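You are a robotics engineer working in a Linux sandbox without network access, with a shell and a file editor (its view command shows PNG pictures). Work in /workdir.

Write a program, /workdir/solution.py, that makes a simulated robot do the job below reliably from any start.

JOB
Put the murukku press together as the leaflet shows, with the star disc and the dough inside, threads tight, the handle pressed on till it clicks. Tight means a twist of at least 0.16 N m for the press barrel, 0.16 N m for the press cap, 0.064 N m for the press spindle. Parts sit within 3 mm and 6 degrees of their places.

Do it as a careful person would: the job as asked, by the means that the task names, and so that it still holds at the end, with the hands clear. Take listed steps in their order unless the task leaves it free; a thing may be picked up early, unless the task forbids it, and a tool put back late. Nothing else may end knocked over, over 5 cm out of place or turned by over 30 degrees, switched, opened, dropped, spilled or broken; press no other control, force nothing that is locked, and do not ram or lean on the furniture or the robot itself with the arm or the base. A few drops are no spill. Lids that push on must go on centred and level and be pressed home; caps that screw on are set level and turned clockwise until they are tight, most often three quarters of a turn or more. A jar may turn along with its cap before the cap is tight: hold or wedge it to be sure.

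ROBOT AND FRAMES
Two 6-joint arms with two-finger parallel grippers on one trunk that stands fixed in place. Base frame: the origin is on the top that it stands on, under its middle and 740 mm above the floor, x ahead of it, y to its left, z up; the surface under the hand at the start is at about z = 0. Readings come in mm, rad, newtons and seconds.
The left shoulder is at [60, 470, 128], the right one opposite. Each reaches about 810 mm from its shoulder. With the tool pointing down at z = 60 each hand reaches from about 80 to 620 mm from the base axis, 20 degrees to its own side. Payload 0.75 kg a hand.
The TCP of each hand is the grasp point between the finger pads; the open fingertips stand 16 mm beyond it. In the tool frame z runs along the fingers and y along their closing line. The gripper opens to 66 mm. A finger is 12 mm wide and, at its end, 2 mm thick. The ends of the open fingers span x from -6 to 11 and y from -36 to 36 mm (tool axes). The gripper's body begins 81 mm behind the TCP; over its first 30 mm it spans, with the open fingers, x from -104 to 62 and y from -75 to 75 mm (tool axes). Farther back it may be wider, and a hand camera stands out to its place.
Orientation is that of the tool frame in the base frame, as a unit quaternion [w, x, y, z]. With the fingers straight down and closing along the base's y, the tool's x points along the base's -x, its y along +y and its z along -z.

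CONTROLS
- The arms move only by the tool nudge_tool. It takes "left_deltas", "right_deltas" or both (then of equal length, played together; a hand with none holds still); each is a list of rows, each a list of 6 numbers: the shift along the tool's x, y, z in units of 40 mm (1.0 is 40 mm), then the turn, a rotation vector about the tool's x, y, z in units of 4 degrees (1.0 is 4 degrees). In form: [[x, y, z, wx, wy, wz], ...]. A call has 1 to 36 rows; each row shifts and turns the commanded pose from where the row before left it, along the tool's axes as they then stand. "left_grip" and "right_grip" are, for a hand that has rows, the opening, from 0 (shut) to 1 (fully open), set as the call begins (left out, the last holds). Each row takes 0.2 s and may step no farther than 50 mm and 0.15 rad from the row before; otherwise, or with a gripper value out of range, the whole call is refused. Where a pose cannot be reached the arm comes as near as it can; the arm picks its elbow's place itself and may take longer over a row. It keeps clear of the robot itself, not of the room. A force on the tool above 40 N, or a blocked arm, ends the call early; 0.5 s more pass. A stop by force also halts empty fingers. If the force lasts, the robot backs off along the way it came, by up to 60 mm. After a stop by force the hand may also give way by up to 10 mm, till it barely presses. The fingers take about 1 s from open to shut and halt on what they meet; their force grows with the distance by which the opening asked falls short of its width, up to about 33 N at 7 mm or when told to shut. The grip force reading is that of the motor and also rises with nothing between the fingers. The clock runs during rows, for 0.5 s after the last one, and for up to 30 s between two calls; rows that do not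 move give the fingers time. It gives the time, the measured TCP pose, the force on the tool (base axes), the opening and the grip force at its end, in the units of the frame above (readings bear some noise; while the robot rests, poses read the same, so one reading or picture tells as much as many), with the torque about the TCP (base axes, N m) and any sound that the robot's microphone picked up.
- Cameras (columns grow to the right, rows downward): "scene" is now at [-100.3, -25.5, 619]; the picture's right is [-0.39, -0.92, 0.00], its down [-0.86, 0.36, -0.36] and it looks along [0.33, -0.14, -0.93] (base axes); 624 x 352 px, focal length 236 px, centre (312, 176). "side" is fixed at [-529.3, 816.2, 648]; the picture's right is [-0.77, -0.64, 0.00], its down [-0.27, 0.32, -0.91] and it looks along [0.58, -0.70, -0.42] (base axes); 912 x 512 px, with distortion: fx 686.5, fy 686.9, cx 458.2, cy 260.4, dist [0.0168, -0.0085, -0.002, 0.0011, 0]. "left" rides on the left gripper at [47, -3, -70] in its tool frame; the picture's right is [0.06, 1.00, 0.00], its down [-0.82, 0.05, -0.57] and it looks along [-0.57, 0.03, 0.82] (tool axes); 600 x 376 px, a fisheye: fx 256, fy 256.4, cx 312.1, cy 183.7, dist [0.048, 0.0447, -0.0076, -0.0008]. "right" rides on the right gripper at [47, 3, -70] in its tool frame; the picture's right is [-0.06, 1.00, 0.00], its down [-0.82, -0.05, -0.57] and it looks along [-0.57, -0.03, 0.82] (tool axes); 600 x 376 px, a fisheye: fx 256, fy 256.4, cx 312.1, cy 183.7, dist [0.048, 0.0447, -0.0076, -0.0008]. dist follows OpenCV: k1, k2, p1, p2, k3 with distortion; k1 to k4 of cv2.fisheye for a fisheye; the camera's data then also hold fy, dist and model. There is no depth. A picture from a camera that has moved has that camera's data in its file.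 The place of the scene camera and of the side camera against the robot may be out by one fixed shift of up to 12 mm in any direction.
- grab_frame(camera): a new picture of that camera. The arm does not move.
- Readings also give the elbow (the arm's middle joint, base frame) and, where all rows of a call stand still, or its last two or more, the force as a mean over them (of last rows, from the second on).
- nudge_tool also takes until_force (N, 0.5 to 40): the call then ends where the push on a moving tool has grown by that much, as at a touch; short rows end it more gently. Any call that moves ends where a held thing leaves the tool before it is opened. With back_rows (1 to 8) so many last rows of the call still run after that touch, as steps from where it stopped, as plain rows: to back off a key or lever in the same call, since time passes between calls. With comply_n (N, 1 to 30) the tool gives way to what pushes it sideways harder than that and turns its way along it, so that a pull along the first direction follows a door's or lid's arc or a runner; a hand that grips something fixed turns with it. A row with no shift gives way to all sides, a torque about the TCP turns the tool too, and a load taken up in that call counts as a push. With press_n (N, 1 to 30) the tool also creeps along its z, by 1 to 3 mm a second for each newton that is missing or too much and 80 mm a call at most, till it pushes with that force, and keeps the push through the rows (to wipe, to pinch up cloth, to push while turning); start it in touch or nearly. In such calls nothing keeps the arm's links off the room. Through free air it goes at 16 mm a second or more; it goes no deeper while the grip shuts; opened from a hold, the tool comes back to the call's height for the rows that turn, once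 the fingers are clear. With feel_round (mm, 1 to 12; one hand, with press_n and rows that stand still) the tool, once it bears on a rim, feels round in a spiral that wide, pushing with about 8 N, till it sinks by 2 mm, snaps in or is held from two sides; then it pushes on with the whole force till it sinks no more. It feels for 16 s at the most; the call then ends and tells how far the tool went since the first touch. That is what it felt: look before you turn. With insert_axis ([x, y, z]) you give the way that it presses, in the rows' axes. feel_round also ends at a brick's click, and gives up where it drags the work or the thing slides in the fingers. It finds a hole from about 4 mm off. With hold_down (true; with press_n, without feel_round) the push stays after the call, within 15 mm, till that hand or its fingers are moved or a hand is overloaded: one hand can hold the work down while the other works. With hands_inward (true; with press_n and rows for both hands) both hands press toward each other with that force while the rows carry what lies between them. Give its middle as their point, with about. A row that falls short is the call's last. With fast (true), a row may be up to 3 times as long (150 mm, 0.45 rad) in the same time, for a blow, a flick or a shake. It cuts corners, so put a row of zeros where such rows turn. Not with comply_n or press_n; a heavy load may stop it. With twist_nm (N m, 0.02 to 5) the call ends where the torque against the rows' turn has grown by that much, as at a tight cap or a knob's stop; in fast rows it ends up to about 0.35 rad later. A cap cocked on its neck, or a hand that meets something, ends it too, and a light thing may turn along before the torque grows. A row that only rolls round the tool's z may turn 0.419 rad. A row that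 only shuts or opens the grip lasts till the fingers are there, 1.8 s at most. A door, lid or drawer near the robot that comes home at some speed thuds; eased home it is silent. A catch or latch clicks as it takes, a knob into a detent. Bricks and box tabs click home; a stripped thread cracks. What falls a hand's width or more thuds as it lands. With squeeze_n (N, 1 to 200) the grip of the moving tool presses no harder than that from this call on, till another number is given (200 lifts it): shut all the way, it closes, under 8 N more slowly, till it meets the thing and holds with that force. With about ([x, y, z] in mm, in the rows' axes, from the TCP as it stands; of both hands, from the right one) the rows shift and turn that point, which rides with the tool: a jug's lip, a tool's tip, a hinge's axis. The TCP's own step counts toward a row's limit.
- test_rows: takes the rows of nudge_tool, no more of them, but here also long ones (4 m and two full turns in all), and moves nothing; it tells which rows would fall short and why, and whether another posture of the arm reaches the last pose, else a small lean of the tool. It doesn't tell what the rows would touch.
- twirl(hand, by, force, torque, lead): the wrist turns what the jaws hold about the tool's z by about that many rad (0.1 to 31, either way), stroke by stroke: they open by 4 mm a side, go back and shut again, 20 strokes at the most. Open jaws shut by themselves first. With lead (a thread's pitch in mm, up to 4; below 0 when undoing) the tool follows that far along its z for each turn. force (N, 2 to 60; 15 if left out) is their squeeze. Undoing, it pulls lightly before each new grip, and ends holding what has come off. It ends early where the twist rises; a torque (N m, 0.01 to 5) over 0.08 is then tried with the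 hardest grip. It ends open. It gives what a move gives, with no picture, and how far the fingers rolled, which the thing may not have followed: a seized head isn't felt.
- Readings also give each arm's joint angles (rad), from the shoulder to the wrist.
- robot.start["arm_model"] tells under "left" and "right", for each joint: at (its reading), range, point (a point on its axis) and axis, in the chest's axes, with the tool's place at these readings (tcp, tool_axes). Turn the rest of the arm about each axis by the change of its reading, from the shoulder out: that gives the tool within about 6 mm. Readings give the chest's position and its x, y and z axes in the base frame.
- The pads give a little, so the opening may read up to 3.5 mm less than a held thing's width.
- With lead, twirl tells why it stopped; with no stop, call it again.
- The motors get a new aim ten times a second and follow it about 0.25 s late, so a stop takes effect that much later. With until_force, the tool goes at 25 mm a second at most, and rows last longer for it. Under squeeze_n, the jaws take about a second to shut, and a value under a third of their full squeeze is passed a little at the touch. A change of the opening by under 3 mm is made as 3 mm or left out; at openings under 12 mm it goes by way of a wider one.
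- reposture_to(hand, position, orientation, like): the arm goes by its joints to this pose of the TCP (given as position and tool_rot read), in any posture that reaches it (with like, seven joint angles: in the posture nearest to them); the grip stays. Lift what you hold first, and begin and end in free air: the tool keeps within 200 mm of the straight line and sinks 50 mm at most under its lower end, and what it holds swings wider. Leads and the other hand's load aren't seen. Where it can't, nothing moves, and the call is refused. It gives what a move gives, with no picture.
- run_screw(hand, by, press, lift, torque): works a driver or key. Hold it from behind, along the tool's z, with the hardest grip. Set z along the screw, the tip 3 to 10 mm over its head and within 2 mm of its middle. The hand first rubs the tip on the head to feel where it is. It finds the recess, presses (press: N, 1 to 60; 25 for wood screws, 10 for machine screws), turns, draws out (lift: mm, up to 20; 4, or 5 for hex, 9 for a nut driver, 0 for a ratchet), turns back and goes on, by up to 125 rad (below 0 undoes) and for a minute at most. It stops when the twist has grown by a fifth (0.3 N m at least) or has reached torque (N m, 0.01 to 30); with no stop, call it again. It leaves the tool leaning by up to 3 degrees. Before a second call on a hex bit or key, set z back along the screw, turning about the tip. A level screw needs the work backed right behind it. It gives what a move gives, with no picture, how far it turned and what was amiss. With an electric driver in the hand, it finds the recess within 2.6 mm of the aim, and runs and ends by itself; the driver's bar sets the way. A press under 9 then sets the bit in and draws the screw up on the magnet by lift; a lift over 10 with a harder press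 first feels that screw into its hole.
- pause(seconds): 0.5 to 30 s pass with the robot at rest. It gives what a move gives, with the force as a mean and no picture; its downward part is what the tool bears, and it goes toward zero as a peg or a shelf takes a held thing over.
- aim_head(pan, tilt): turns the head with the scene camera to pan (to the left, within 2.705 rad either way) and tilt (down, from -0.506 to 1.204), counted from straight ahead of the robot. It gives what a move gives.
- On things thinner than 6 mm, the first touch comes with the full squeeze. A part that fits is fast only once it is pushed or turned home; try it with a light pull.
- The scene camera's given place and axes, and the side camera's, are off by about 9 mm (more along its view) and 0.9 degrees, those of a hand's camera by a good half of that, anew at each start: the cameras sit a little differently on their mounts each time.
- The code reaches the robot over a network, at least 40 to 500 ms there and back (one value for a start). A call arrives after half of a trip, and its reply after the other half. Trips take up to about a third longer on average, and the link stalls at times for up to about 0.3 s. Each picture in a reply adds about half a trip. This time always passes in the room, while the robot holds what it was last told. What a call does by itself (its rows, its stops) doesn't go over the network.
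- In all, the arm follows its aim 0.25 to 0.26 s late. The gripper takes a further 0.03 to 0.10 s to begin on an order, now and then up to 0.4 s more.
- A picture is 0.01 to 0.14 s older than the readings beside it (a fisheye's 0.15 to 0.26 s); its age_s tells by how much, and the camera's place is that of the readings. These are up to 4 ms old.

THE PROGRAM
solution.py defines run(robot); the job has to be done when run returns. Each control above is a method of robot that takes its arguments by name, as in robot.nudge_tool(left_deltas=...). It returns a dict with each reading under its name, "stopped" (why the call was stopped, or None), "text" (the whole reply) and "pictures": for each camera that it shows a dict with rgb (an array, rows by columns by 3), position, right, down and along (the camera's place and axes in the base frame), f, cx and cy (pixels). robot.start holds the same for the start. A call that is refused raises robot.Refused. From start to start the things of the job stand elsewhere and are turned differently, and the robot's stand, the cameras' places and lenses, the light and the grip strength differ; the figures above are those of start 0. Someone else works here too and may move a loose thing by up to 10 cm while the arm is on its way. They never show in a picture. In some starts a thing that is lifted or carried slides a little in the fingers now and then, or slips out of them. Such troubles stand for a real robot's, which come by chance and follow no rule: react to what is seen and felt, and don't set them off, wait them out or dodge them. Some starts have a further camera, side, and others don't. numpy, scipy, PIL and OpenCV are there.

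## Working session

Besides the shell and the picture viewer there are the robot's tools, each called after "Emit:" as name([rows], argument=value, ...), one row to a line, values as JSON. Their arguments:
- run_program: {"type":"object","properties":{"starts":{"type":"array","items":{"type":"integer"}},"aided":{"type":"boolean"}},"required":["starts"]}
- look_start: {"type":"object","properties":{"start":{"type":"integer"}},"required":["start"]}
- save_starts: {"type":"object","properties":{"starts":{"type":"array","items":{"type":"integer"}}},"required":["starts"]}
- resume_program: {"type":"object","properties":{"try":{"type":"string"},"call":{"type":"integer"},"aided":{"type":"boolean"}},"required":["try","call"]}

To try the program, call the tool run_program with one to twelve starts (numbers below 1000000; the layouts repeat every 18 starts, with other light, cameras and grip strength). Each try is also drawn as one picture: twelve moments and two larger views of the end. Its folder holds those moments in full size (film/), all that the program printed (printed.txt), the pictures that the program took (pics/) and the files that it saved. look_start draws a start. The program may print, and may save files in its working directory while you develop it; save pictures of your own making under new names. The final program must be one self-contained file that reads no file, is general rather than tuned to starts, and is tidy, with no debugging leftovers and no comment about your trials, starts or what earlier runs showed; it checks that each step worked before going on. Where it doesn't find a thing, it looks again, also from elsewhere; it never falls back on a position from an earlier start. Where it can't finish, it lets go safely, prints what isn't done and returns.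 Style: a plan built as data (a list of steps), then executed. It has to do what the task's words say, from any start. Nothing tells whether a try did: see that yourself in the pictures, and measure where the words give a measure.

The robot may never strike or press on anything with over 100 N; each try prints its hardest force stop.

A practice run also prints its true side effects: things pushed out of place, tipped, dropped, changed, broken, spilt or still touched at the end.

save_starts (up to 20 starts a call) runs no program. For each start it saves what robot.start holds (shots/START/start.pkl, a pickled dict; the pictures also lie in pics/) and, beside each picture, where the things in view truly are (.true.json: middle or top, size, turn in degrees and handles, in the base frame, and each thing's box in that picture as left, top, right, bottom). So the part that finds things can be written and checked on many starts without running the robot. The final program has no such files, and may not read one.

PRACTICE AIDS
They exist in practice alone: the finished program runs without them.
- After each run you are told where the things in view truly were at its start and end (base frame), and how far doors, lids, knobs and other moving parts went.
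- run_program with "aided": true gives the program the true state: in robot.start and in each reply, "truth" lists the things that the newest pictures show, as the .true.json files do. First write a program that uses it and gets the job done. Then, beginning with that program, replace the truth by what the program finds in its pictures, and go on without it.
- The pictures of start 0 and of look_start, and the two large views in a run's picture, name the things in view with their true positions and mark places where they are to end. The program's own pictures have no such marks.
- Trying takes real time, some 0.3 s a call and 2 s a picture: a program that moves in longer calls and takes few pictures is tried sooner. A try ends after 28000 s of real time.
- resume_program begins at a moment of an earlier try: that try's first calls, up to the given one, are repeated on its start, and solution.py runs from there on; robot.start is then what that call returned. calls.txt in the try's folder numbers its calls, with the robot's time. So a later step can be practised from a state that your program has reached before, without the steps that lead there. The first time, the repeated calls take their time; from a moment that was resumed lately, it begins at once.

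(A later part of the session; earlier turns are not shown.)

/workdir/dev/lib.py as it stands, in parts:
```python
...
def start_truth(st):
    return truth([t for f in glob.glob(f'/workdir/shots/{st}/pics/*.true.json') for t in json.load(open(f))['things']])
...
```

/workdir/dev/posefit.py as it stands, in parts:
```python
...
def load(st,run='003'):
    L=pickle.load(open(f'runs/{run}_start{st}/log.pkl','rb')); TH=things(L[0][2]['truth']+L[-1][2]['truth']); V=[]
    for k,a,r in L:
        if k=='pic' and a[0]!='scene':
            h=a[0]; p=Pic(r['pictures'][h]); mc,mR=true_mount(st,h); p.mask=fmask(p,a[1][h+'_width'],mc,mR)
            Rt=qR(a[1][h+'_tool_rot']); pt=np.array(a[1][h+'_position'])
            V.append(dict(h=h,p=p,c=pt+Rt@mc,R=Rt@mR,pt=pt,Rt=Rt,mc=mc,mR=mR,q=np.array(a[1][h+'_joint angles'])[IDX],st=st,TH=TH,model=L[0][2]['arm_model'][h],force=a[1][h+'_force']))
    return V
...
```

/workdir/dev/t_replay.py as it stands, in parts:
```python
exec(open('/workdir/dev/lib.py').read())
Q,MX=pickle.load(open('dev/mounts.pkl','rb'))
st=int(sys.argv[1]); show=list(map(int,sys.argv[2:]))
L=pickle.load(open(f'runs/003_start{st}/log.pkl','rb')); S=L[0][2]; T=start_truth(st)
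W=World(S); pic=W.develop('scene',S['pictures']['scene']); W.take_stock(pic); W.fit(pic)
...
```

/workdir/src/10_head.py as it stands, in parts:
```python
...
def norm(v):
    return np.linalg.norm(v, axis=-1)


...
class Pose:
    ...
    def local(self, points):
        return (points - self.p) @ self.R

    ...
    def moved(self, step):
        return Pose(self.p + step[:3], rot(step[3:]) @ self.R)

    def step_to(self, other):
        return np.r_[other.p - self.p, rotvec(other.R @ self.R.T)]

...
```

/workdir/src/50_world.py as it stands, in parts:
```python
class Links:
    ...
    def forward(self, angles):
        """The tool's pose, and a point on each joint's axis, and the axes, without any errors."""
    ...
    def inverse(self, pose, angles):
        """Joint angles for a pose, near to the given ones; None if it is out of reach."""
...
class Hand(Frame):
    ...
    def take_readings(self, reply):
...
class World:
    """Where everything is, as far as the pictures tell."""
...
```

View /workdir/v/a.png

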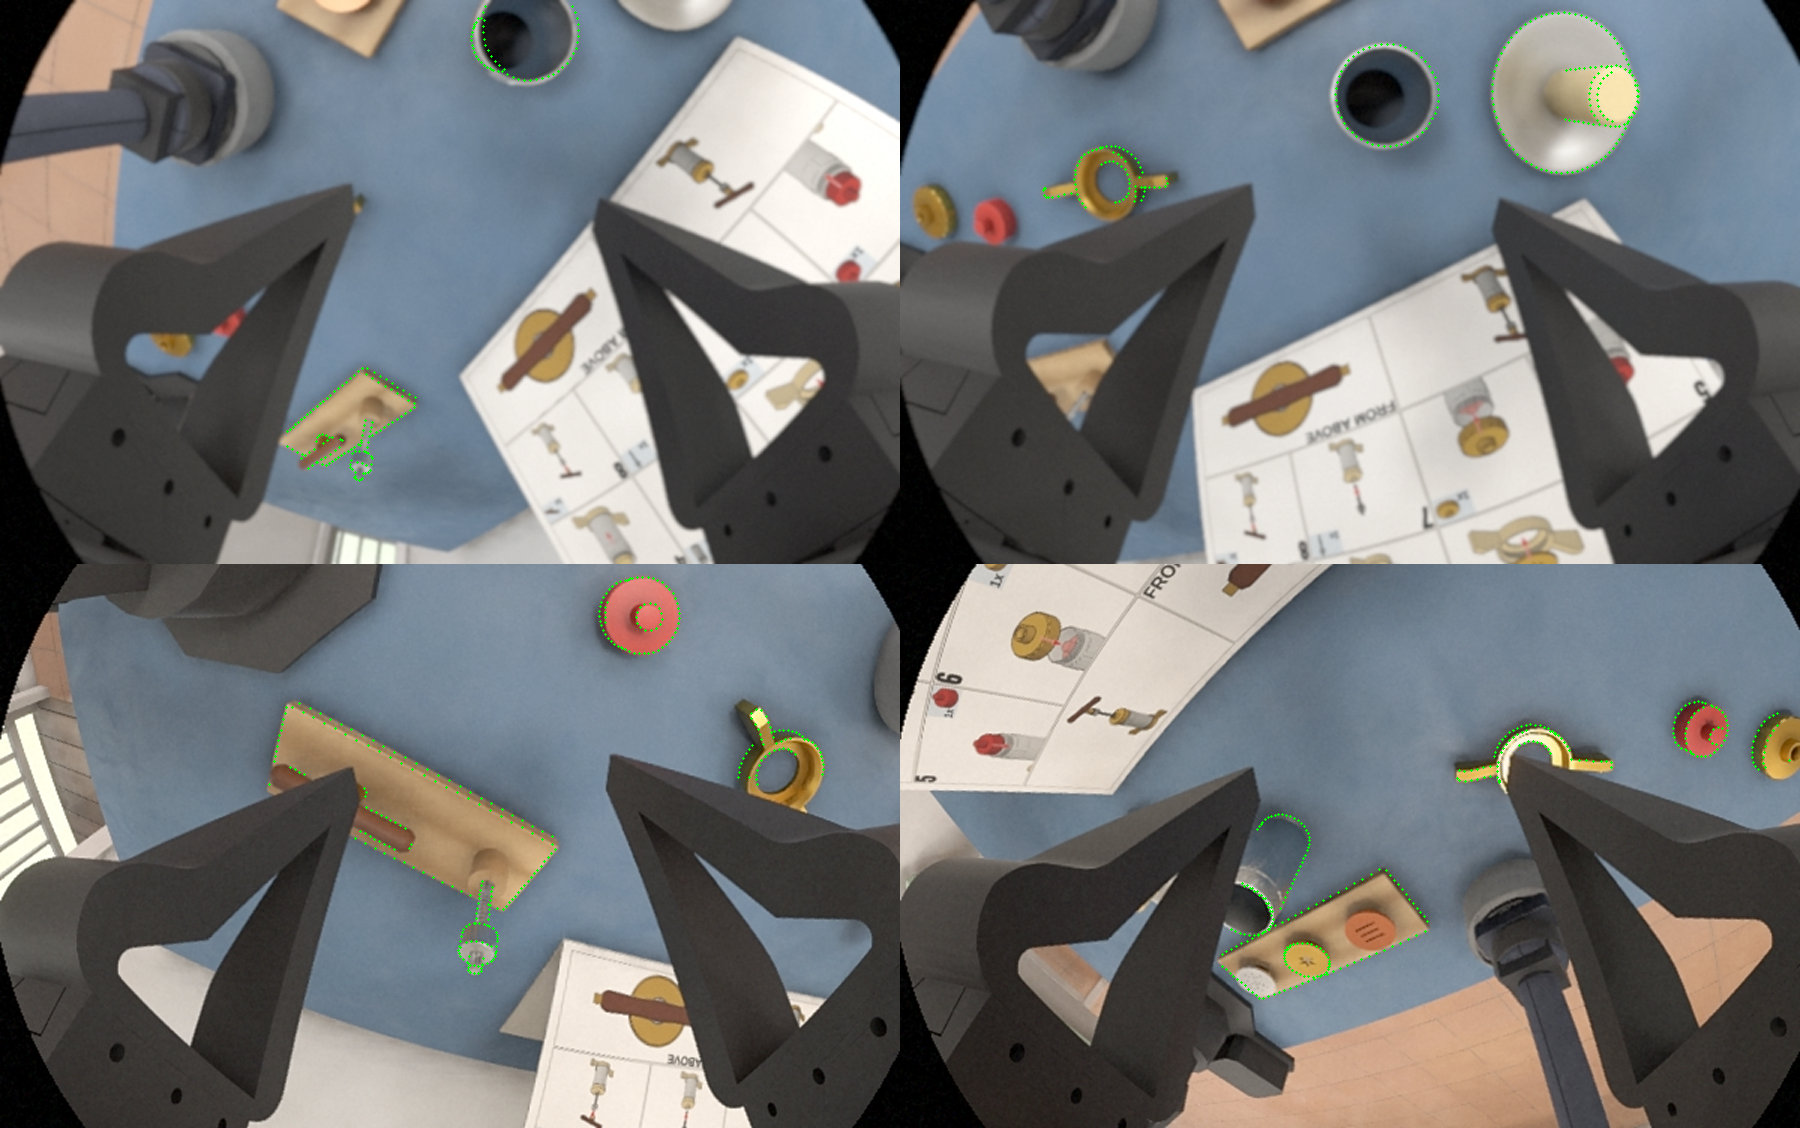

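```bash
cd /workdir && export OMP_NUM_THREADS=1; (python3 dev/t_replay.py 1 | cut -c1-230 | grep -v "MISS \[\]" )& (python3 dev/t_replay.py 2 | cut -c1-230| grep -v "MISS \[\]" >/tmp/o2); wait; cat /tmp/o2
```

```text
ring[-1 15  0] disc[-7 12  0] barr[-2 18  0] doug[-7 18  0] pist[ 2 14  0] cap[ 5 15  0] spin[ 2 17  0] hand[ 4 19  0] leaf [-14.38  18.34   0.  ] -1.5030317344619588
0 scene 0.2s [-0.4 -0.   1.1] [ 0. -0. -0.] disc:1.00,1.0,0.9 ring:0.96,0.9,0.7 spin:1.00,1.0,0.9 cap:0.71,1.0,0.7 barr:0.57,1.0,0.5 pist:0.88,1.0,0.7 sauc:1.00,1.0,0.9 disc:1.00,1.0,0.7 hand:1.00,0.9,0.6 spin:0.91,0.9,0.4 doug:0.
7 left 0.3s [-0.2 -0.1  0.6] [-0.2 -0.  -0.1] barr:0.71,0.9,0.6 ring:0.96,0.8,0.7 disc:1.00,0.9,0.9 spin:0.97,0.9,0.8 sauc:1.00,1.0,0.9 cap:0.85,0.8,0.6 spin:0.85,0.5,0.3 pist:0.97,0.7,0.7 disc:0.69,1.0,0.9 MISS ['handle']
8 left 0.3s [-0.2  0.3 -0.1] [ 0.2 -0.1  0.2] ring:0.92,0.9,0.7 disc:1.00,0.3,0.9 doug:0.88,0.9,0.7 cap:0.71,0.8,0.6 sauc:1.00,1.0,0.9 pist:0.94,0.7,0.7 disc:0.67,1.0,0.9 spin:0.92,0.5,0.4 spin:1.00,1.0,0.8 MISS ['handle']
23 left 0.2s [ 0.3 -0.3  0.1] [ 0.  -0.1  0.1] barr:0.49,0.9,0.6 spin:0.89,0.9,0.8 doug:0.87,0.9,0.7 sauc:1.00,1.0,0.9 spin:0.93,0.5,0.4 cap:0.83,0.8,0.6 disc:1.00,0.9,0.9 MISS ['handle']
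24 left 0.2s [ 0.1 -0.1  0. ] [0. 0. 0.] barr:0.52,0.9,0.6 spin:0.90,0.9,0.8 doug:0.87,0.9,0.7 sauc:1.00,1.0,0.9 spin:0.95,0.6,0.4 cap:0.84,0.8,0.6 disc:1.00,0.9,0.9 MISS ['handle']
25 left 0.2s [0.1 0.1 0.1] [0.  0.  0.1] barr:0.57,0.9,0.6 spin:0.82,0.9,0.8 doug:0.85,0.9,0.7 sauc:1.00,1.0,0.9 spin:0.93,0.6,0.4 cap:0.65,0.8,0.6 disc:1.00,0.9,0.9 MISS ['handle']
26 left 0.2s [ 0.  -0.1  0. ] [ 0.   0.  -0.1] barr:0.50,0.9,0.6 spin:0.92,0.9,0.8 doug:0.87,0.9,0.7 sauc:1.00,1.0,0.9 spin:0.92,0.5,0.4 cap:0.76,0.8,0.5 disc:1.00,0.9,0.9 MISS ['handle']
27 left 0.2s [ 0.1 -0.1  0. ] [ 0. -0. -0.] barr:0.53,0.9,0.6 spin:0.93,0.9,0.8 doug:0.87,0.9,0.7 sauc:1.00,1.0,0.9 spin:0.99,0.5,0.4 cap:0.75,0.8,0.6 disc:1.00,0.9,0.9 MISS ['handle']
28 left 0.2s [ 0. -0. -0.] [-0. -0.  0.] barr:0.57,0.9,0.6 spin:0.89,0.9,0.8 doug:0.86,0.9,0.7 sauc:1.00,1.0,0.9 spin:0.94,0.6,0.4 cap:0.75,0.8,0.6 disc:1.00,0.9,0.9 MISS ['handle']
29 left 0.2s [-0.  -0.1 -0. ] [-0.  -0.   0.1] barr:0.62,0.9,0.6 spin:0.93,0.9,0.8 doug:0.86,0.9,0.7 sauc:1.00,1.0,0.9 spin:0.95,0.6,0.4 cap:0.85,0.8,0.6 disc:1.00,0.9,0.9 MISS ['handle']
30 left 0.2s [ 0.  -0.2  0.1] [ 0.1  0.  -0. ] barr:0.61,0.9,0.6 spin:0.93,0.9,0.8 doug:0.85,0.9,0.7 sauc:1.00,0.9,0.9 spin:0.94,0.5,0.4 cap:0.75,0.8,0.6 disc:1.00,0.9,0.9 ring:0.93,1.0,0.8 MISS ['handle']
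31 left 0.2s [-0. -0.  0.] [ 0. -0.  0.] barr:0.60,0.9,0.6 spin:0.90,0.9,0.8 doug:0.88,0.9,0.7 sauc:1.00,1.0,0.9 spin:0.98,0.6,0.4 disc:1.00,0.9,0.9 MISS ['handle']
32 left 0.2s [-0. -0. -0.] [0. 0. 0.] barr:0.56,0.9,0.5 doug:0.84,0.9,0.7 sauc:1.00,1.0,0.9 spin:0.97,0.7,0.4 spin:0.88,0.8,0.8 disc:1.00,0.9,0.9 MISS ['handle']
35 left 0.2s [-0.  0.  0.] [-0.  0. -0.] barr:0.53,0.9,0.6 spin:0.97,0.9,0.8 doug:0.85,0.9,0.7 sauc:1.00,1.0,0.9 spin:0.93,0.5,0.4 cap:0.85,0.8,0.5 disc:1.00,0.9,0.9 MISS ['handle']
38 right 0.3s [-1.8  0.5 -0.2] [-0.2 -0.   0.1] barr:0.75,0.8,0.6 ring:0.89,0.9,0.8 disc:0.88,0.8,0.8 spin:0.59,1.0,0.5 pist:0.97,0.9,0.8 sauc:1.00,0.9,0.8 cap:0.88,1.0,0.8 doug:0.97,0.8,0.6 disc:0.95,0.7,0.5 spin:0.97,0.9,0.9 MIS
40 right 0.3s [ 0.1 -0.2  0.2] [ 0.1 -0.   0.1] cap:0.83,0.9,0.9 barr:0.74,0.7,0.6 ring:0.89,0.8,0.7 disc:0.85,0.8,0.7 spin:0.60,1.0,0.5 doug:0.97,0.8,0.6 disc:0.88,0.5,0.5 pist:0.99,0.8,0.8 spin:1.00,1.0,0.9 sauc:1.00,0.7,0.7 MIS
ring[4 2 1] disc[2 1 0] barr[4 3 0] doug[3 3 0] pist[4 2 0] cap[5 2 0] spin[ 5  2 -2] hand[5 3 0]
left [-0.23  0.5  -0.1  -0.27 -1.74 -1.88] [-5.88  1.59 -1.5 ] mount [ 3.45 -0.79 -5.78] [ 3.32 -1.89 -5.71] True
right [ 0.99  0.17 -0.3  -2.35 -0.38  0.54] [ 3.81  4.17 -1.7 ] mount [-1.92  3.27  2.51] [-2.3   2.89  1.64] True
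ring[ 0 -5  0] disc[0 0 0] barr[-1 -4  0] doug[ 4 -3  0] pist[-3 -4  0] cap[-3 -6  0] spin[-1 -7  0] hand[-3 -7  0] leaf [-20.1   -7.14  -0.  ] -0.5178310108551484
0 scene 0.2s [-0.4 -0.2 -0.7] [ 0.  -0.1 -0. ] disc:1.00,1.0,0.9 ring:0.93,0.9,0.7 spin:0.93,1.0,0.9 cap:0.87,1.0,0.7 barr:0.76,1.0,0.6 pist:0.91,1.0,0.8 sauc:1.00,1.0,0.9 disc:1.00,1.0,0.9 hand:0.96,0.9,0.7 doug:0.92,0.8,0.7 spin
1 left 0.3s [-3.   0.7  3.6] [-1.   1.3 -2.6] cap:0.82,1.0,0.7 sauc:1.00,1.0,0.9 ring:0.92,1.0,0.9 doug:0.94,0.8,0.7 spin:1.00,0.9,0.9 hand:0.96,0.8,0.6 MISS ['spindle']
2 left 0.3s [ 0.6 -1.7  0.6] [ 0.  -0.2 -0.2] barr:0.62,0.9,0.5 spin:0.99,0.9,0.9 ring:0.98,0.7,0.7 cap:0.86,0.8,0.6 disc:1.00,0.2,0.9 spin:0.88,0.8,0.4 sauc:1.00,0.9,0.9 hand:0.90,0.5,0.6 disc:0.68,1.0,0.9 doug:0.87,0.8,0.7 MISS 
3 left 0.3s [-0.5  0.8 -0.5] [-0.2  0.2  0.1] barr:0.69,0.9,0.6 ring:0.97,0.9,0.7 sauc:1.00,1.0,0.9 spin:1.00,1.0,0.9 disc:0.90,0.2,0.8 doug:0.85,0.8,0.7 cap:0.77,0.8,0.6 disc:0.93,0.9,0.9 spin:0.89,0.8,0.4 hand:0.87,0.6,0.6 MISS 
57 right 0.2s [0.  0.2 0.1] [-0.1 -0.  -0. ] ring:0.88,0.4,0.9 barr:0.63,1.0,0.6 cap:0.78,1.0,0.8 spin:0.62,1.0,0.6 disc:0.87,0.8,0.7 pist:1.00,0.8,0.8 spin:1.00,1.0,0.9 MISS ['disc']
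ring[-5 -1  1] disc[-3  0  0] barr[-4 -1  0] doug[-2 -2  0] pist[-5 -1 -1] cap[-6 -1  0] spin[-5 -4 -2] hand[-6 -3  0]
left [ 0.03 -0.01 -0.63  1.87  0.13 -2.36] [-1.09  1.7  -1.63] mount [ 4.24 -4.44 -3.42] [ 4.24 -5.62 -3.25] True
right [-0.94 -0.41  0.55  1.54  2.18  1.59] [ 2.13 -3.39  0.87] mount [2.37 1.49 3.56] [2.16 0.73 3.13] True
```

```bash
cd /workdir && cat > dev/t2.py <<'E'
exec(open('/workdir/dev/lib.py').read())
D=[]
for st in range(3):
    L=pickle.load(open(f'runs/003_start{st}/log.pkl','rb')); S=L[0][2]; W=World(S); last={}
    for k,a,r in L[1:]:
        if k=='pic': continue
        h,p,R=a; H=W.hands[h]; q0=H.links.read.copy(); H.take_readings(r); q=H.links.read; P=Pose(p,R); qc=H.links.inverse(P,q)
        if k=='go' and h in last:
            d=last[h].step_to(P); n=norm(d[:3])+200*norm(d[3:])
            if n>0:
                qb=H.links.inverse(P.moved(-d*min(1,30/n)),q)
                t,pts,ax=H.links.forward(q); rad=lambda x,i: np.cross(ax[i],x-pts[i])[2]
                D.append((st,h=='right',n,*(1000*(q-qc)),*(1000*(qc-qb)),rad(pts[2],1),rad(pts[4],1),rad(t.p,1),rad(pts[4],2),rad(t.p,2),rad(t.p,4),*(1000*(q-q0))))
        last[h]=P
D=np.array(D); print(D.shape)
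for j in range(6):
    e=D[:,3+j]; v=D[:,9+j]; mv=D[:,21+j]
    ok=(abs(v)>3)&(np.sign(v)==np.sign(mv))&(abs(mv)>30)
    g={1:D[:,[15,16]],2:D[:,[18,19]]-D[:,[18,18]]*[0,1],4:D[:,[20]]}.get(j,np.zeros((len(D),0)))/100
    A=np.c_[np.ones(len(D)),np.sign(v),np.sign(v)*np.minimum(abs(v),60)/60,g]
    c=np.linalg.lstsq(A[ok],e[ok],rcond=None)[0]; res=e-A@c
    print(j,ok.sum(),c,'rms',res[ok].std().round(2),'g range',g[ok].mean(0),g[ok].std(0))
    for st in range(3):
        print('    ',[ (round(np.mean(res[m&(v>0)]),1),round(np.mean(res[m&(v<0)]),1)) for m in [ok&(D[:,0]==st)&(D[:,1]==h) for h in (0,1)]].__repr__().replace('np.float64',''),end='')
    print()
E
python3 dev/t2.py
```

```text
Traceback (most recent call last):
  File "/workdir/dev/t2.py", line 13, in <module>
    D.append((st,h=='right',n,*(1000*(q-qc)),*(1000*(qc-qb)),rad(pts[2],1),rad(pts[4],1),rad(t.p,1),rad(pts[4],2),rad(t.p,2),rad(t.p,4),*(1000*(q-q0))))
                                      ~^~~
TypeError: unsupported operand type(s) for -: 'float' and 'NoneType'
```

```bash
cd /workdir && sed -i "s/        if k=='go' and h in last:/        if qc is None: print('none',h,p,H.links.forward(q)[0].p)\n        elif k=='go' and h in last:/; s/                D.append/                if qb is not None: D.append/" dev/t2.py && python3 dev/t2.py
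```

```text
none right [202.59  26.74 177.7 ] [204.21  21.98 171.01]
(389, 27)
0 220 [-1.14 -5.48  0.86] rms 4.1 g range [] []
     [((-0.4), (-0.4)), ((1.5), (2.3))]     [((-0.3), (1.9)), ((0.6), (-1.4))]     [((-0.1), (-1.4)), ((-1.3), (-1.3))]
1 230 [-48.84  -7.1   -2.08  14.86 -19.28] rms 5.88 g range [-0.17 -3.15] [0.75 0.75]
     [((2.3), (2.0)), ((0.1), (2.9))]     [((-1.0), (-2.0)), ((-4.8), (-6.0))]     [((0.3), (0.6)), ((3.0), (3.1))]
2 208 [84.63 -9.43 -0.52 24.09 -1.81] rms 8.11 g range [-2.98  0.04] [0.03 0.15]
     [((-2.2), (-3.8)), ((-2.4), (-1.3))]     [((3.1), (0.6)), ((7.3), (6.9))]     [((-2.4), (-0.2)), ((-4.7), (-3.9))]
3 174 [-0.52 -2.12 -2.35] rms 2.24 g range [] []
     [((0.2), (-0.4)), ((-0.5), (-0.8))]     [((-0.5), (1.0)), ((0.8), (-0.2))]     [((-0.0), (-0.0)), ((-0.1), (0.2))]
4 215 [-1.35 -0.91 -3.   -1.68] rms 4.5 g range [0.04] [0.15]
     [((1.2), (0.1)), ((-0.6), (2.5))]     [((0.1), (-0.2)), ((-2.7), (-2.3))]     [((1.0), (0.3)), ((0.4), (-1.0))]
5 310 [-1.69 -4.42 -2.25] rms 4.92 g range [] []
     [((0.3), (0.7)), ((1.9), (3.2))]     [((-0.1), (1.5)), ((-0.8), (-2.0))]     [((-1.1), (-2.3)), ((-0.4), (-1.3))]
```

```bash
cd /workdir && cat >> dev/t2.py <<'E'
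np.set_printoptions(precision=1)
for st,h in ((1,1),):
    m=(D[:,0]==st)&(D[:,1]==h)
    for row in D[m]: print(int(row[2]),'e',row[3:9],'v',row[9:15].round(),'mv',row[21:27].round())
E
python3 dev/t2.py | tail -68; cat > dev/t1.py <<'E'
exec(open('/workdir/dev/lib.py').read())
for st in range(3):
    L=pickle.load(open(f'runs/003_start{st}/log.pkl','rb')); S=L[0][2]; W=World(S)
    for k,a,r in L[1:]:
        if k=='pic': continue
        h,p,R=a; H=W.hands[h]; H.take_readings(r); q=H.links.read
        if H.links.inverse(Pose(p,R),q) is None: print(st,q,H.links.forward(q)[0].step_to(Pose(p,R)),r['stopped'],r['text'][-300:])
E
python3 dev/t1.py
```

```text
4 215 [-1.35 -0.91 -3.   -1.68] rms 4.5 g range [0.04] [0.15]
     [((1.2), (0.1)), ((-0.6), (2.5))]     [((0.1), (-0.2)), ((-2.7), (-2.3))]     [((1.0), (0.3)), ((0.4), (-1.0))]
5 310 [-1.69 -4.42 -2.25] rms 4.92 g range [] []
     [((0.3), (0.7)), ((1.9), (3.2))]     [((-0.1), (1.5)), ((-0.8), (-2.0))]     [((-1.1), (-2.3)), ((-0.4), (-1.3))]
230 e [ 2.4  8.7  4.8  1.2 -2.8  3.7] v [-62. -84.  69.  -0.  16. -62.] mv [-279. -736.  832.    2. -107. -275.]
308 e [-1.8  3.1  4.7 -2.3  5.3  9.7] v [ 32.  13.  -1.  -0. -11. -70.] mv [ 365.   74.   34.   -4. -105. -672.]
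149 e [ 0.7  7.9 17.  -1.4 -3.5 13.4] v [ 21.  47. -51.  -0.   4. -48.] mv [ 133.  235. -215.    1.  -12. -215.]
294 e [-3.7  1.9 26.7  1.7 -8.3 -2.7] v [ 21.  27. -22. -21.  14. 138.] mv [ 246.  143.  -67. -235.  -56. 1381.]
228 e [ 6.9  3.4 22.1 -3.2 -5.  12.5] v [ -15.   11.  -14.   29.   19. -165.] mv [ -115.    -2.   -19.   233.     1. -1258.]
296 e [-2.3 19.4  6.3  1.3 -2.7  9.4] v [   3.   -8.   21.  -17.   -6. -115.] mv [  -12.   -25.   134.  -105.    27. -1184.]
240 e [  5.7  18.2   4.8  -0.3  -1.2 -10.7] v [ -3. -14.  16.   5. -24. 144.] mv [ -58.  -85.   87.  108. -136. 1093.]
135 e [ 7.4 21.  16.  -6.4 -0.1  3.6] v [ -57.   -6.  -18.   33.   25. -130.] mv [-245.  -65.  -30.  129.   72. -572.]
70 e [-6.6 -1.  25.4  5.2 -9.1 -8.5] v [ 34.  16. -19. -55.  27. 177.] mv [  69.    6.  -27. -124.   37.  411.]
104 e [-5.1  3.6 23.6 -3.1 -8.6 -1.2] v [  18.   89. -112.   21.   59.   24.] mv [  75.  304. -353.   58.  177.   97.]
89 e [-6.8 31.  -7.   2.2  1.7 -1.6] v [ 13. -92.  85. -23. -35.   9.] mv [  33. -253.  251.  -61. -117.   18.]
167 e [ 1.6  9.2  2.2 -0.   5.6  2.8] v [ -6. -48.  74.   4. -58. -85.] mv [  -0. -293.  448.  -16. -339. -435.]
93 e [ 5.8  1.1 18.5 -3.5 -2.  -3. ] v [ -9.  36. -35.  13.  53. 127.] mv [ -5. 107. -96.  10. 164. 416.]
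264 e [-6.1  7.8 18.5  4.7 -3.6  3. ] v [ 15.  21. -47. -12.  33. -90.] mv [ 126.  185. -401.  -78.  307. -758.]
180 e [ 9.1 20.8  1.2 -3.2 -0.2 -4.3] v [ -6. -12.  13.   9. -20. 143.] mv [-38. -42.  39.  79. -84. 841.]
158 e [ 1.3  9.5  2.4  3.2  2.  -6.4] v [-18. -75.  81. -13. -30.  26.] mv [ -81. -403.  482.  -62. -216.  150.]
158 e [-3.3 -9.3 32.9 -3.3 -6.2 10.2] v [   2.   80. -100.   11.   46.  -39.] mv [   1.  406. -433.   62.  159. -202.]
172 e [-4.4  0.3 26.5  0.4 -8.9  8.5] v [  16.    3.  -10.   -8.    2. -110.] mv [  97.   32.  -68.  -48.   22. -625.]
144 e [ 6.1  2.2 20.8 -3.2  0.3 -6.7] v [ -7.   0.  -0.  11.   0. 143.] mv [-19.  12. -18.  48.  27. 676.]
202 e [-6.2  9.8  0.7 -5.3  4.1  1.1] v [  2. -24.  39.  17.  -6. -93.] mv [  -6. -178.  279.  123.  -81. -618.]
201 e [ 7.6  2.1 18.2  0.1  0.7 -3.7] v [ -9.  27. -38. -19.  11.  84.] mv [ -61.  145. -207. -120.   39.  553.]
124 e [-3.9  3.  17.  -0.3  8.7 -9.7] v [  3.  26. -24.  12. -50.  38.] mv [  -5.  107. -107.   61. -191.  147.]
124 e [-0.7 22.4  4.   4.7 -5.1 -1.8] v [ -0. -26.  27. -18.  45. -36.] mv [  -4.  -87.   93.  -57.  185. -145.]
301 e [ -0.4  14.5  -0.2  -1.   -2.9 -12.2] v [-27. -33.  22.   5.  18.  61.] mv [-182. -338.  264.   29.  148.  691.]
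301 e [-6.9 -3.1 28.6 -0.  -2.9  8.4] v [ 11.  33. -31.  -1. -11. -77.] mv [ 176.  312. -240.  -33. -146. -681.]
97 e [  6.9  14.8  38.6  -3.6 -17.3   3.3] v [ -10.  -69.  120.   28. -111. -140.] mv [  -7. -336.  652.   58. -504. -412.]
279 e [  2.3  22.9  25.    3.5 -19.6  -1.2] v [  -4.  -20.   33.   -7.   -0. -112.] mv [  -59.  -204.   344.     7.   -22. -1061.]
329 e [ -1.6  15.5  12.1   4.4  -5.3 -20.6] v [-10. -41.  33.  -4.  -3.  82.] mv [-107. -491.  487.    1. -128.  880.]
468 e [ -5.  -11.3  19.8  -0.7   0.1   3.6] v [ 51. -20.  22.  -7.  -1. -44.] mv [ 561. -422.  473. -144.  -61. -892.]
300 e [10.3 -3.  22.4 -5.1 -1.9 -8.3] v [-12.  -6.   4.  13.  -7. 136.] mv [-115.   12.   -6.  135.   -0. 1338.]
204 e [  4.3 -13.6  35.1   2.4  -3.2   0.9] v [-46.  53. -59. -11. -12. -32.] mv [-445.  296. -300.  -91.  -94. -338.]
31 e [  1.4 -10.3  35.9  -0.  -11.1   0.2] v [ -56.   62.  -71.   92.  103. -142.] mv [ -62.   69.  -75.   96.  101. -152.]
214 e [ -0.2   5.1   9.6   0.3  -3.1 -10.3] v [ -5. -46.  54.   2. -16.  76.] mv [ -37. -299.  391.   28. -148.  534.]
117 e [-17.9  -7.4  26.7   5.   -5.5  -5.9] v [   8.    8.   -7.  -10.   11. -139.] mv [   5.   25.  -13.  -23.   45. -553.]
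320 e [-8.4 -4.9 29.7  6.2 -8.9  2.3] v [   6.   13.  -18.  -14.   -4. -107.] mv [  117.   202.  -239.  -173.    22. -1089.]
296 e [  5.5  -6.6  36.1  -2.3 -10.9 -10.5] v [ -3.   4. -15.  17.   3. 121.] mv [ -16.   95. -205.  166.  130. 1162.]
293 e [-0.3 -3.6 38.2 -0.9 -9.9 -1.9] v [  -2.   22.  -30.   13.    4. -113.] mv [   -1.   175.  -237.    89.   -31. -1075.]
218 e [ -7.2  -7.5  40.5   0.1 -14.3 -12.1] v [  2.  13. -18.  -4.  23. 151.] mv [  37.   66.  -95.  -86.  122. 1122.]
211 e [ -6.6  -3.2  34.1  -4.6 -10.1  -2.3] v [   4.   20.  -18.   18.    4. -107.] mv [  29.  110.  -80.  126.  -21. -745.]
273 e [  3.9   4.3  26.7   0.2 -13.6 -14.4] v [-11. -33.  34. -14.   2.  76.] mv [ -66. -340.  403. -126.  -73.  694.]
185 e [ 1.1 -7.7 24.5 -1.2 -9.5 -0.5] v [ 78. -58.  71. -15.  -4. 106.] mv [ 329. -413.  532.  -98. -120.  515.]
36 e [ 6.2 -5.7 24.9 -4.  -9.9  4. ] v [ -78.   -2.   -1.   81.   -3. -218.] mv [ -88.   -1.   -0.   94.   -5. -258.]
149 e [-13.4 -11.4  38.5  -0.1  -0.1  -4.5] v [ 28. -20. -27.   2.   5. -37.] mv [ 126. -139. -107.    9.   52. -183.]
76 e [ -4.1 -19.2  41.2  -4.1 -13.3  -5.9] v [ -7.  56. -40.   7.  67. 118.] mv [  14.  136. -104.   -9.  161.  323.]
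187 e [-12.    9.3   6.2   2.1  -3.8 -17.3] v [-124.    1.   31.   40.  -51. -105.] mv [-698. -113.  238.  135. -312. -543.]
193 e [-11.6  -1.9  31.4   1.9 -15.8 -14.7] v [  28.   84. -107.  -13.   57.    1.] mv [ 302.  524. -555. -129.  222.  146.]
70 e [-6.9 -4.9 23.4 -0.  -1.2 -9. ] v [ 22.  74. -20.   0. -54.  22.] mv [  61.  165.  -40.   -2. -121.   62.]
8 e [ 5.2 -8.4 34.2 -0.1 -8.3 -0.3] v [-20.  10. -13.  -0.   3. -20.] mv [ -7.   6.  -2.  -0.  -4. -11.]
8 e [ -6.6   1.   21.3  -0.1 -10.5  -9. ] v [ 20. -10.  13.   0.  -3.  20.] mv [ 8. -0. -0.  0. -5. 11.]
8 e [-11.5   7.4  26.7  -1.8 -13.4 -13.4] v [20. -9. 12.  0. -3. 20.] mv [15. -3. 17. -2. -5. 15.]
8 e [  6.7  -1.9  38.6  -0.3 -16.    1.1] v [-20.   9. -12.  -0.   3. -20.] mv [-2.  0. -0.  2. -0. -5.]
8 e [ -0.3  -4.6  35.   -2.  -15.4  -4.8] v [  8.  24. -31.   0.   7.   8.] mv [  1.  21. -35.  -2.   8.   2.]
8 e [  1.4  17.4  18.   -0.6 -12.2  -3.9] v [ -8. -24.  31.  -0.  -7.  -8.] mv [-6. -2. 14.  1. -4. -7.]
8 e [  4.2  15.5  18.5  -0.4 -13.1  -2.5] v [ -8. -24.  30.  -0.  -6.  -8.] mv [ -5. -26.  31.   0.  -7.  -7.]
8 e [ -3.9  -5.3  38.9  -0.6 -17.5  -9. ] v [  8.  24. -30.   0.   6.   8.] mv [ -0.   3. -10.  -0.   2.   2.]
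8 e [ -4.1  -1.5  39.   -0.9 -15.2  -9. ] v [  0.  -4. -22.  -0.  26.  -0.] mv [ -0.  -0. -21.  -0.  28.  -0.]
8 e [ -3.7  -5.6  20.2  -0.6 -12.1  -8.9] v [  0.   4.  22.   0. -26.   0.] mv [  0.   0.   3.   0. -23.   0.]
8 e [-3.5 -4.8 15.  -1.8 -8.  -7.5] v [  0.   5.  21.   0. -26.   0.] mv [  0.   6.  16.  -1. -22.   1.]
8 e [ -4.   -0.1  33.4  -0.3 -10.9  -7.6] v [  0.  -5. -21.  -0.  26.  -0.] mv [-1. -0. -2.  2. 23. -0.]
20 e [ -3.5  -0.   31.6  -1.9 -10.5   7.9] v [   0.   -0.    0.   -0.   -0. -105.] mv [  1.   0.  -2.  -2.   0. -89.]
20 e [ -3.2   0.6  30.5  -1.9 -12.2 -12.9] v [ -0.   0.  -0.   0.   0. 105.] mv [ 0.  1. -1.  0. -2. 84.]
20 e [ -3.6   0.2  28.5  -2.2 -10.6  -5.2] v [ -0.   0.  -0.   0.   0. 105.] mv [ -0.  -0.  -2.  -0.   2. 112.]
20 e [-3.5  2.  26.3 -0.4 -8.8  1.1] v [   0.   -0.    0.   -0.   -0. -105.] mv [  0.   2.  -2.   2.   2. -98.]
509 e [ -9.1   5.   19.1   1.7  -6.1 -26.6] v [-49. -16.  -3.   0.  19.  34.] mv [-561. -475.  218.    3.  259.  818.]
1 [ 1.3   0.95  0.23 -0.06  2.18  0.31] [-1.62  4.76  6.69  0.02 -0.01 -0.01] None 0
right_joint angles: [1.306, 0.953, 0.0, 0.234, -0.061, 2.18, 0.309]
right_elbow: [132.9, -200.9, 253.0]
right joints allow a turn about the tool's z of: [2.618, -3.316]
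chest position: [-0.2, 0.0, 127.9]
chest axes: [[1.0, 0.0, 0.0], [0.0, 1.0, 0.0], [0.0, 0.0, 1.0]]
head pan, tilt: [-0.122, 1.08]
```

```bash
cd /workdir && cat > dev/t1.py <<'E'
exec(open('/workdir/dev/lib.py').read())
for st in range(18):
    T=start_truth(st); r=T['ring']
    d=lambda n,s: int(norm(T[n].p[:2]-(60,470*s)))
    print(st,'ring',r.p[:2].astype(int),int(r.yaw/DEG),'L',d('ring',1),'R',d('ring',-1),'| L:',[d(n,1) for n in ('disc','barrel','dough')],'R:',[d(n,-1) for n in ('piston','cap','spindle','handle')],'| near',{n:int(norm(T[n].p[:2]-r.p[:2])) for n in T if n not in('ring','leaflet') and norm(T[n].p[:2]-r.p[:2])<170},'leaf',int(-T['leaflet'].local(r.p)[0]) if 'leaflet' in T else None,'pist-mast',int(norm(T['piston'].p[:2])))
E
python3 dev/t1.py; cat runs/003_start0/calls.txt | head -8; df -h /workdir | tail -1
```

```text
0 ring [119 -76] -119 L 549 R 398 | L: [263, 349, 265] R: [253, 182, 300, 207] | near {'piston': 149} leaf 222 pist-mast 227
1 ring [113 -11] -106 L 483 R 462 | L: [234, 481, 396] R: [283, 201, 292, 203] | near {'barrel': 113} leaf 234 pist-mast 191
2 ring [133 -65] -95 L 539 R 411 | L: [245, 404, 380] R: [411, 166, 319, 213] | near {'barrel': 139, 'spindle': 141} leaf 175 pist-mast 107
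3 ring [128 -50] -119 L 524 R 425 | L: [287, 443, 309] R: [303, 174, 315, 260] | near {'piston': 165, 'barrel': 166, 'spindle': 157} leaf 250 pist-mast 170
4 ring [185 -57] -95 L 541 R 431 | L: [246, 381, 230] R: [371, 209, 315, 202] | near {'piston': 137} leaf 198 pist-mast 112
5 ring [183 -13] -96 L 498 R 473 | L: [283, 376, 203] R: [416, 234, 365, 267] | near {'piston': 114, 'barrel': 147, 'spindle': 128} leaf 185 pist-mast 93
6 ring [104  12] -81 L 460 R 484 | L: [250, 347, 233] R: [310, 208, 364, 264] | near {'barrel': 121} leaf 178 pist-mast 173
7 ring [111 -32] -115 L 504 R 440 | L: [270, 344, 260] R: [320, 229, 317, 202] | near {'barrel': 161, 'spindle': 127} leaf 111 pist-mast 157
8 ring [114 -23] -101 L 495 R 450 | L: [255, 395, 247] R: [318, 194, 376, 278] | near {} leaf 257 pist-mast 161
9 ring [176 -45] -98 L 527 R 440 | L: [268, 401, 216] R: [261, 171, 332, 224] | near {'barrel': 148, 'spindle': 133} leaf 197 pist-mast 218
10 ring [188  62] -105 L 427 R 547 | L: [261, 312, 282] R: [381, 302, 428, 315] | near {'barrel': 134, 'spindle': 137} leaf None pist-mast 133
11 ring [158 -60] -87 L 538 R 421 | L: [241, 423, 329] R: [318, 185, 306, 197] | near {'barrel': 143, 'spindle': 148} leaf 182 pist-mast 155
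12 ring [128 -19] -54 L 493 R 456 | L: [267, 328, 196] R: [389, 177, 340, 226] | near {'spindle': 156} leaf 206 pist-mast 127
13 ring [169  73] -102 L 411 R 553 | L: [257, 233, 251] R: [389, 280, 356, 253] | near {} leaf 181 pist-mast 93
14 ring [143  78] -75 L 400 R 554 | L: [242, 295, 208] R: [372, 239, 380, 267] | near {'barrel': 165} leaf 235 pist-mast 101
15 ring [127  33] -99 L 442 R 507 | L: [241, 343, 219] R: [390, 330, 495, 398] | near {'barrel': 166, 'spindle': 124} leaf 228 pist-mast 96
16 ring [172 -61] -102 L 542 R 424 | L: [265, 371, 264] R: [344, 287, 306, 246] | near {'cap': 137, 'spindle': 162} leaf 183 pist-mast 133
17 ring [160  57] -97 L 424 R 536 | L: [239, 277, 170] R: [422, 232, 354, 241] | near {'piston': 114, 'barrel': 155} leaf 187 pist-mast 137
1 1.4 s reposture_to
2 2.2 s reposture_to
3 4.1 s nudge_tool
4 6.1 s nudge_tool
5 6.2 s grab_frame
6 8.5 s nudge_tool
7 9.7 s nudge_tool
8 11.4 s nudge_tool
/dev/vda        252G  1.8G   80G   3% /
```

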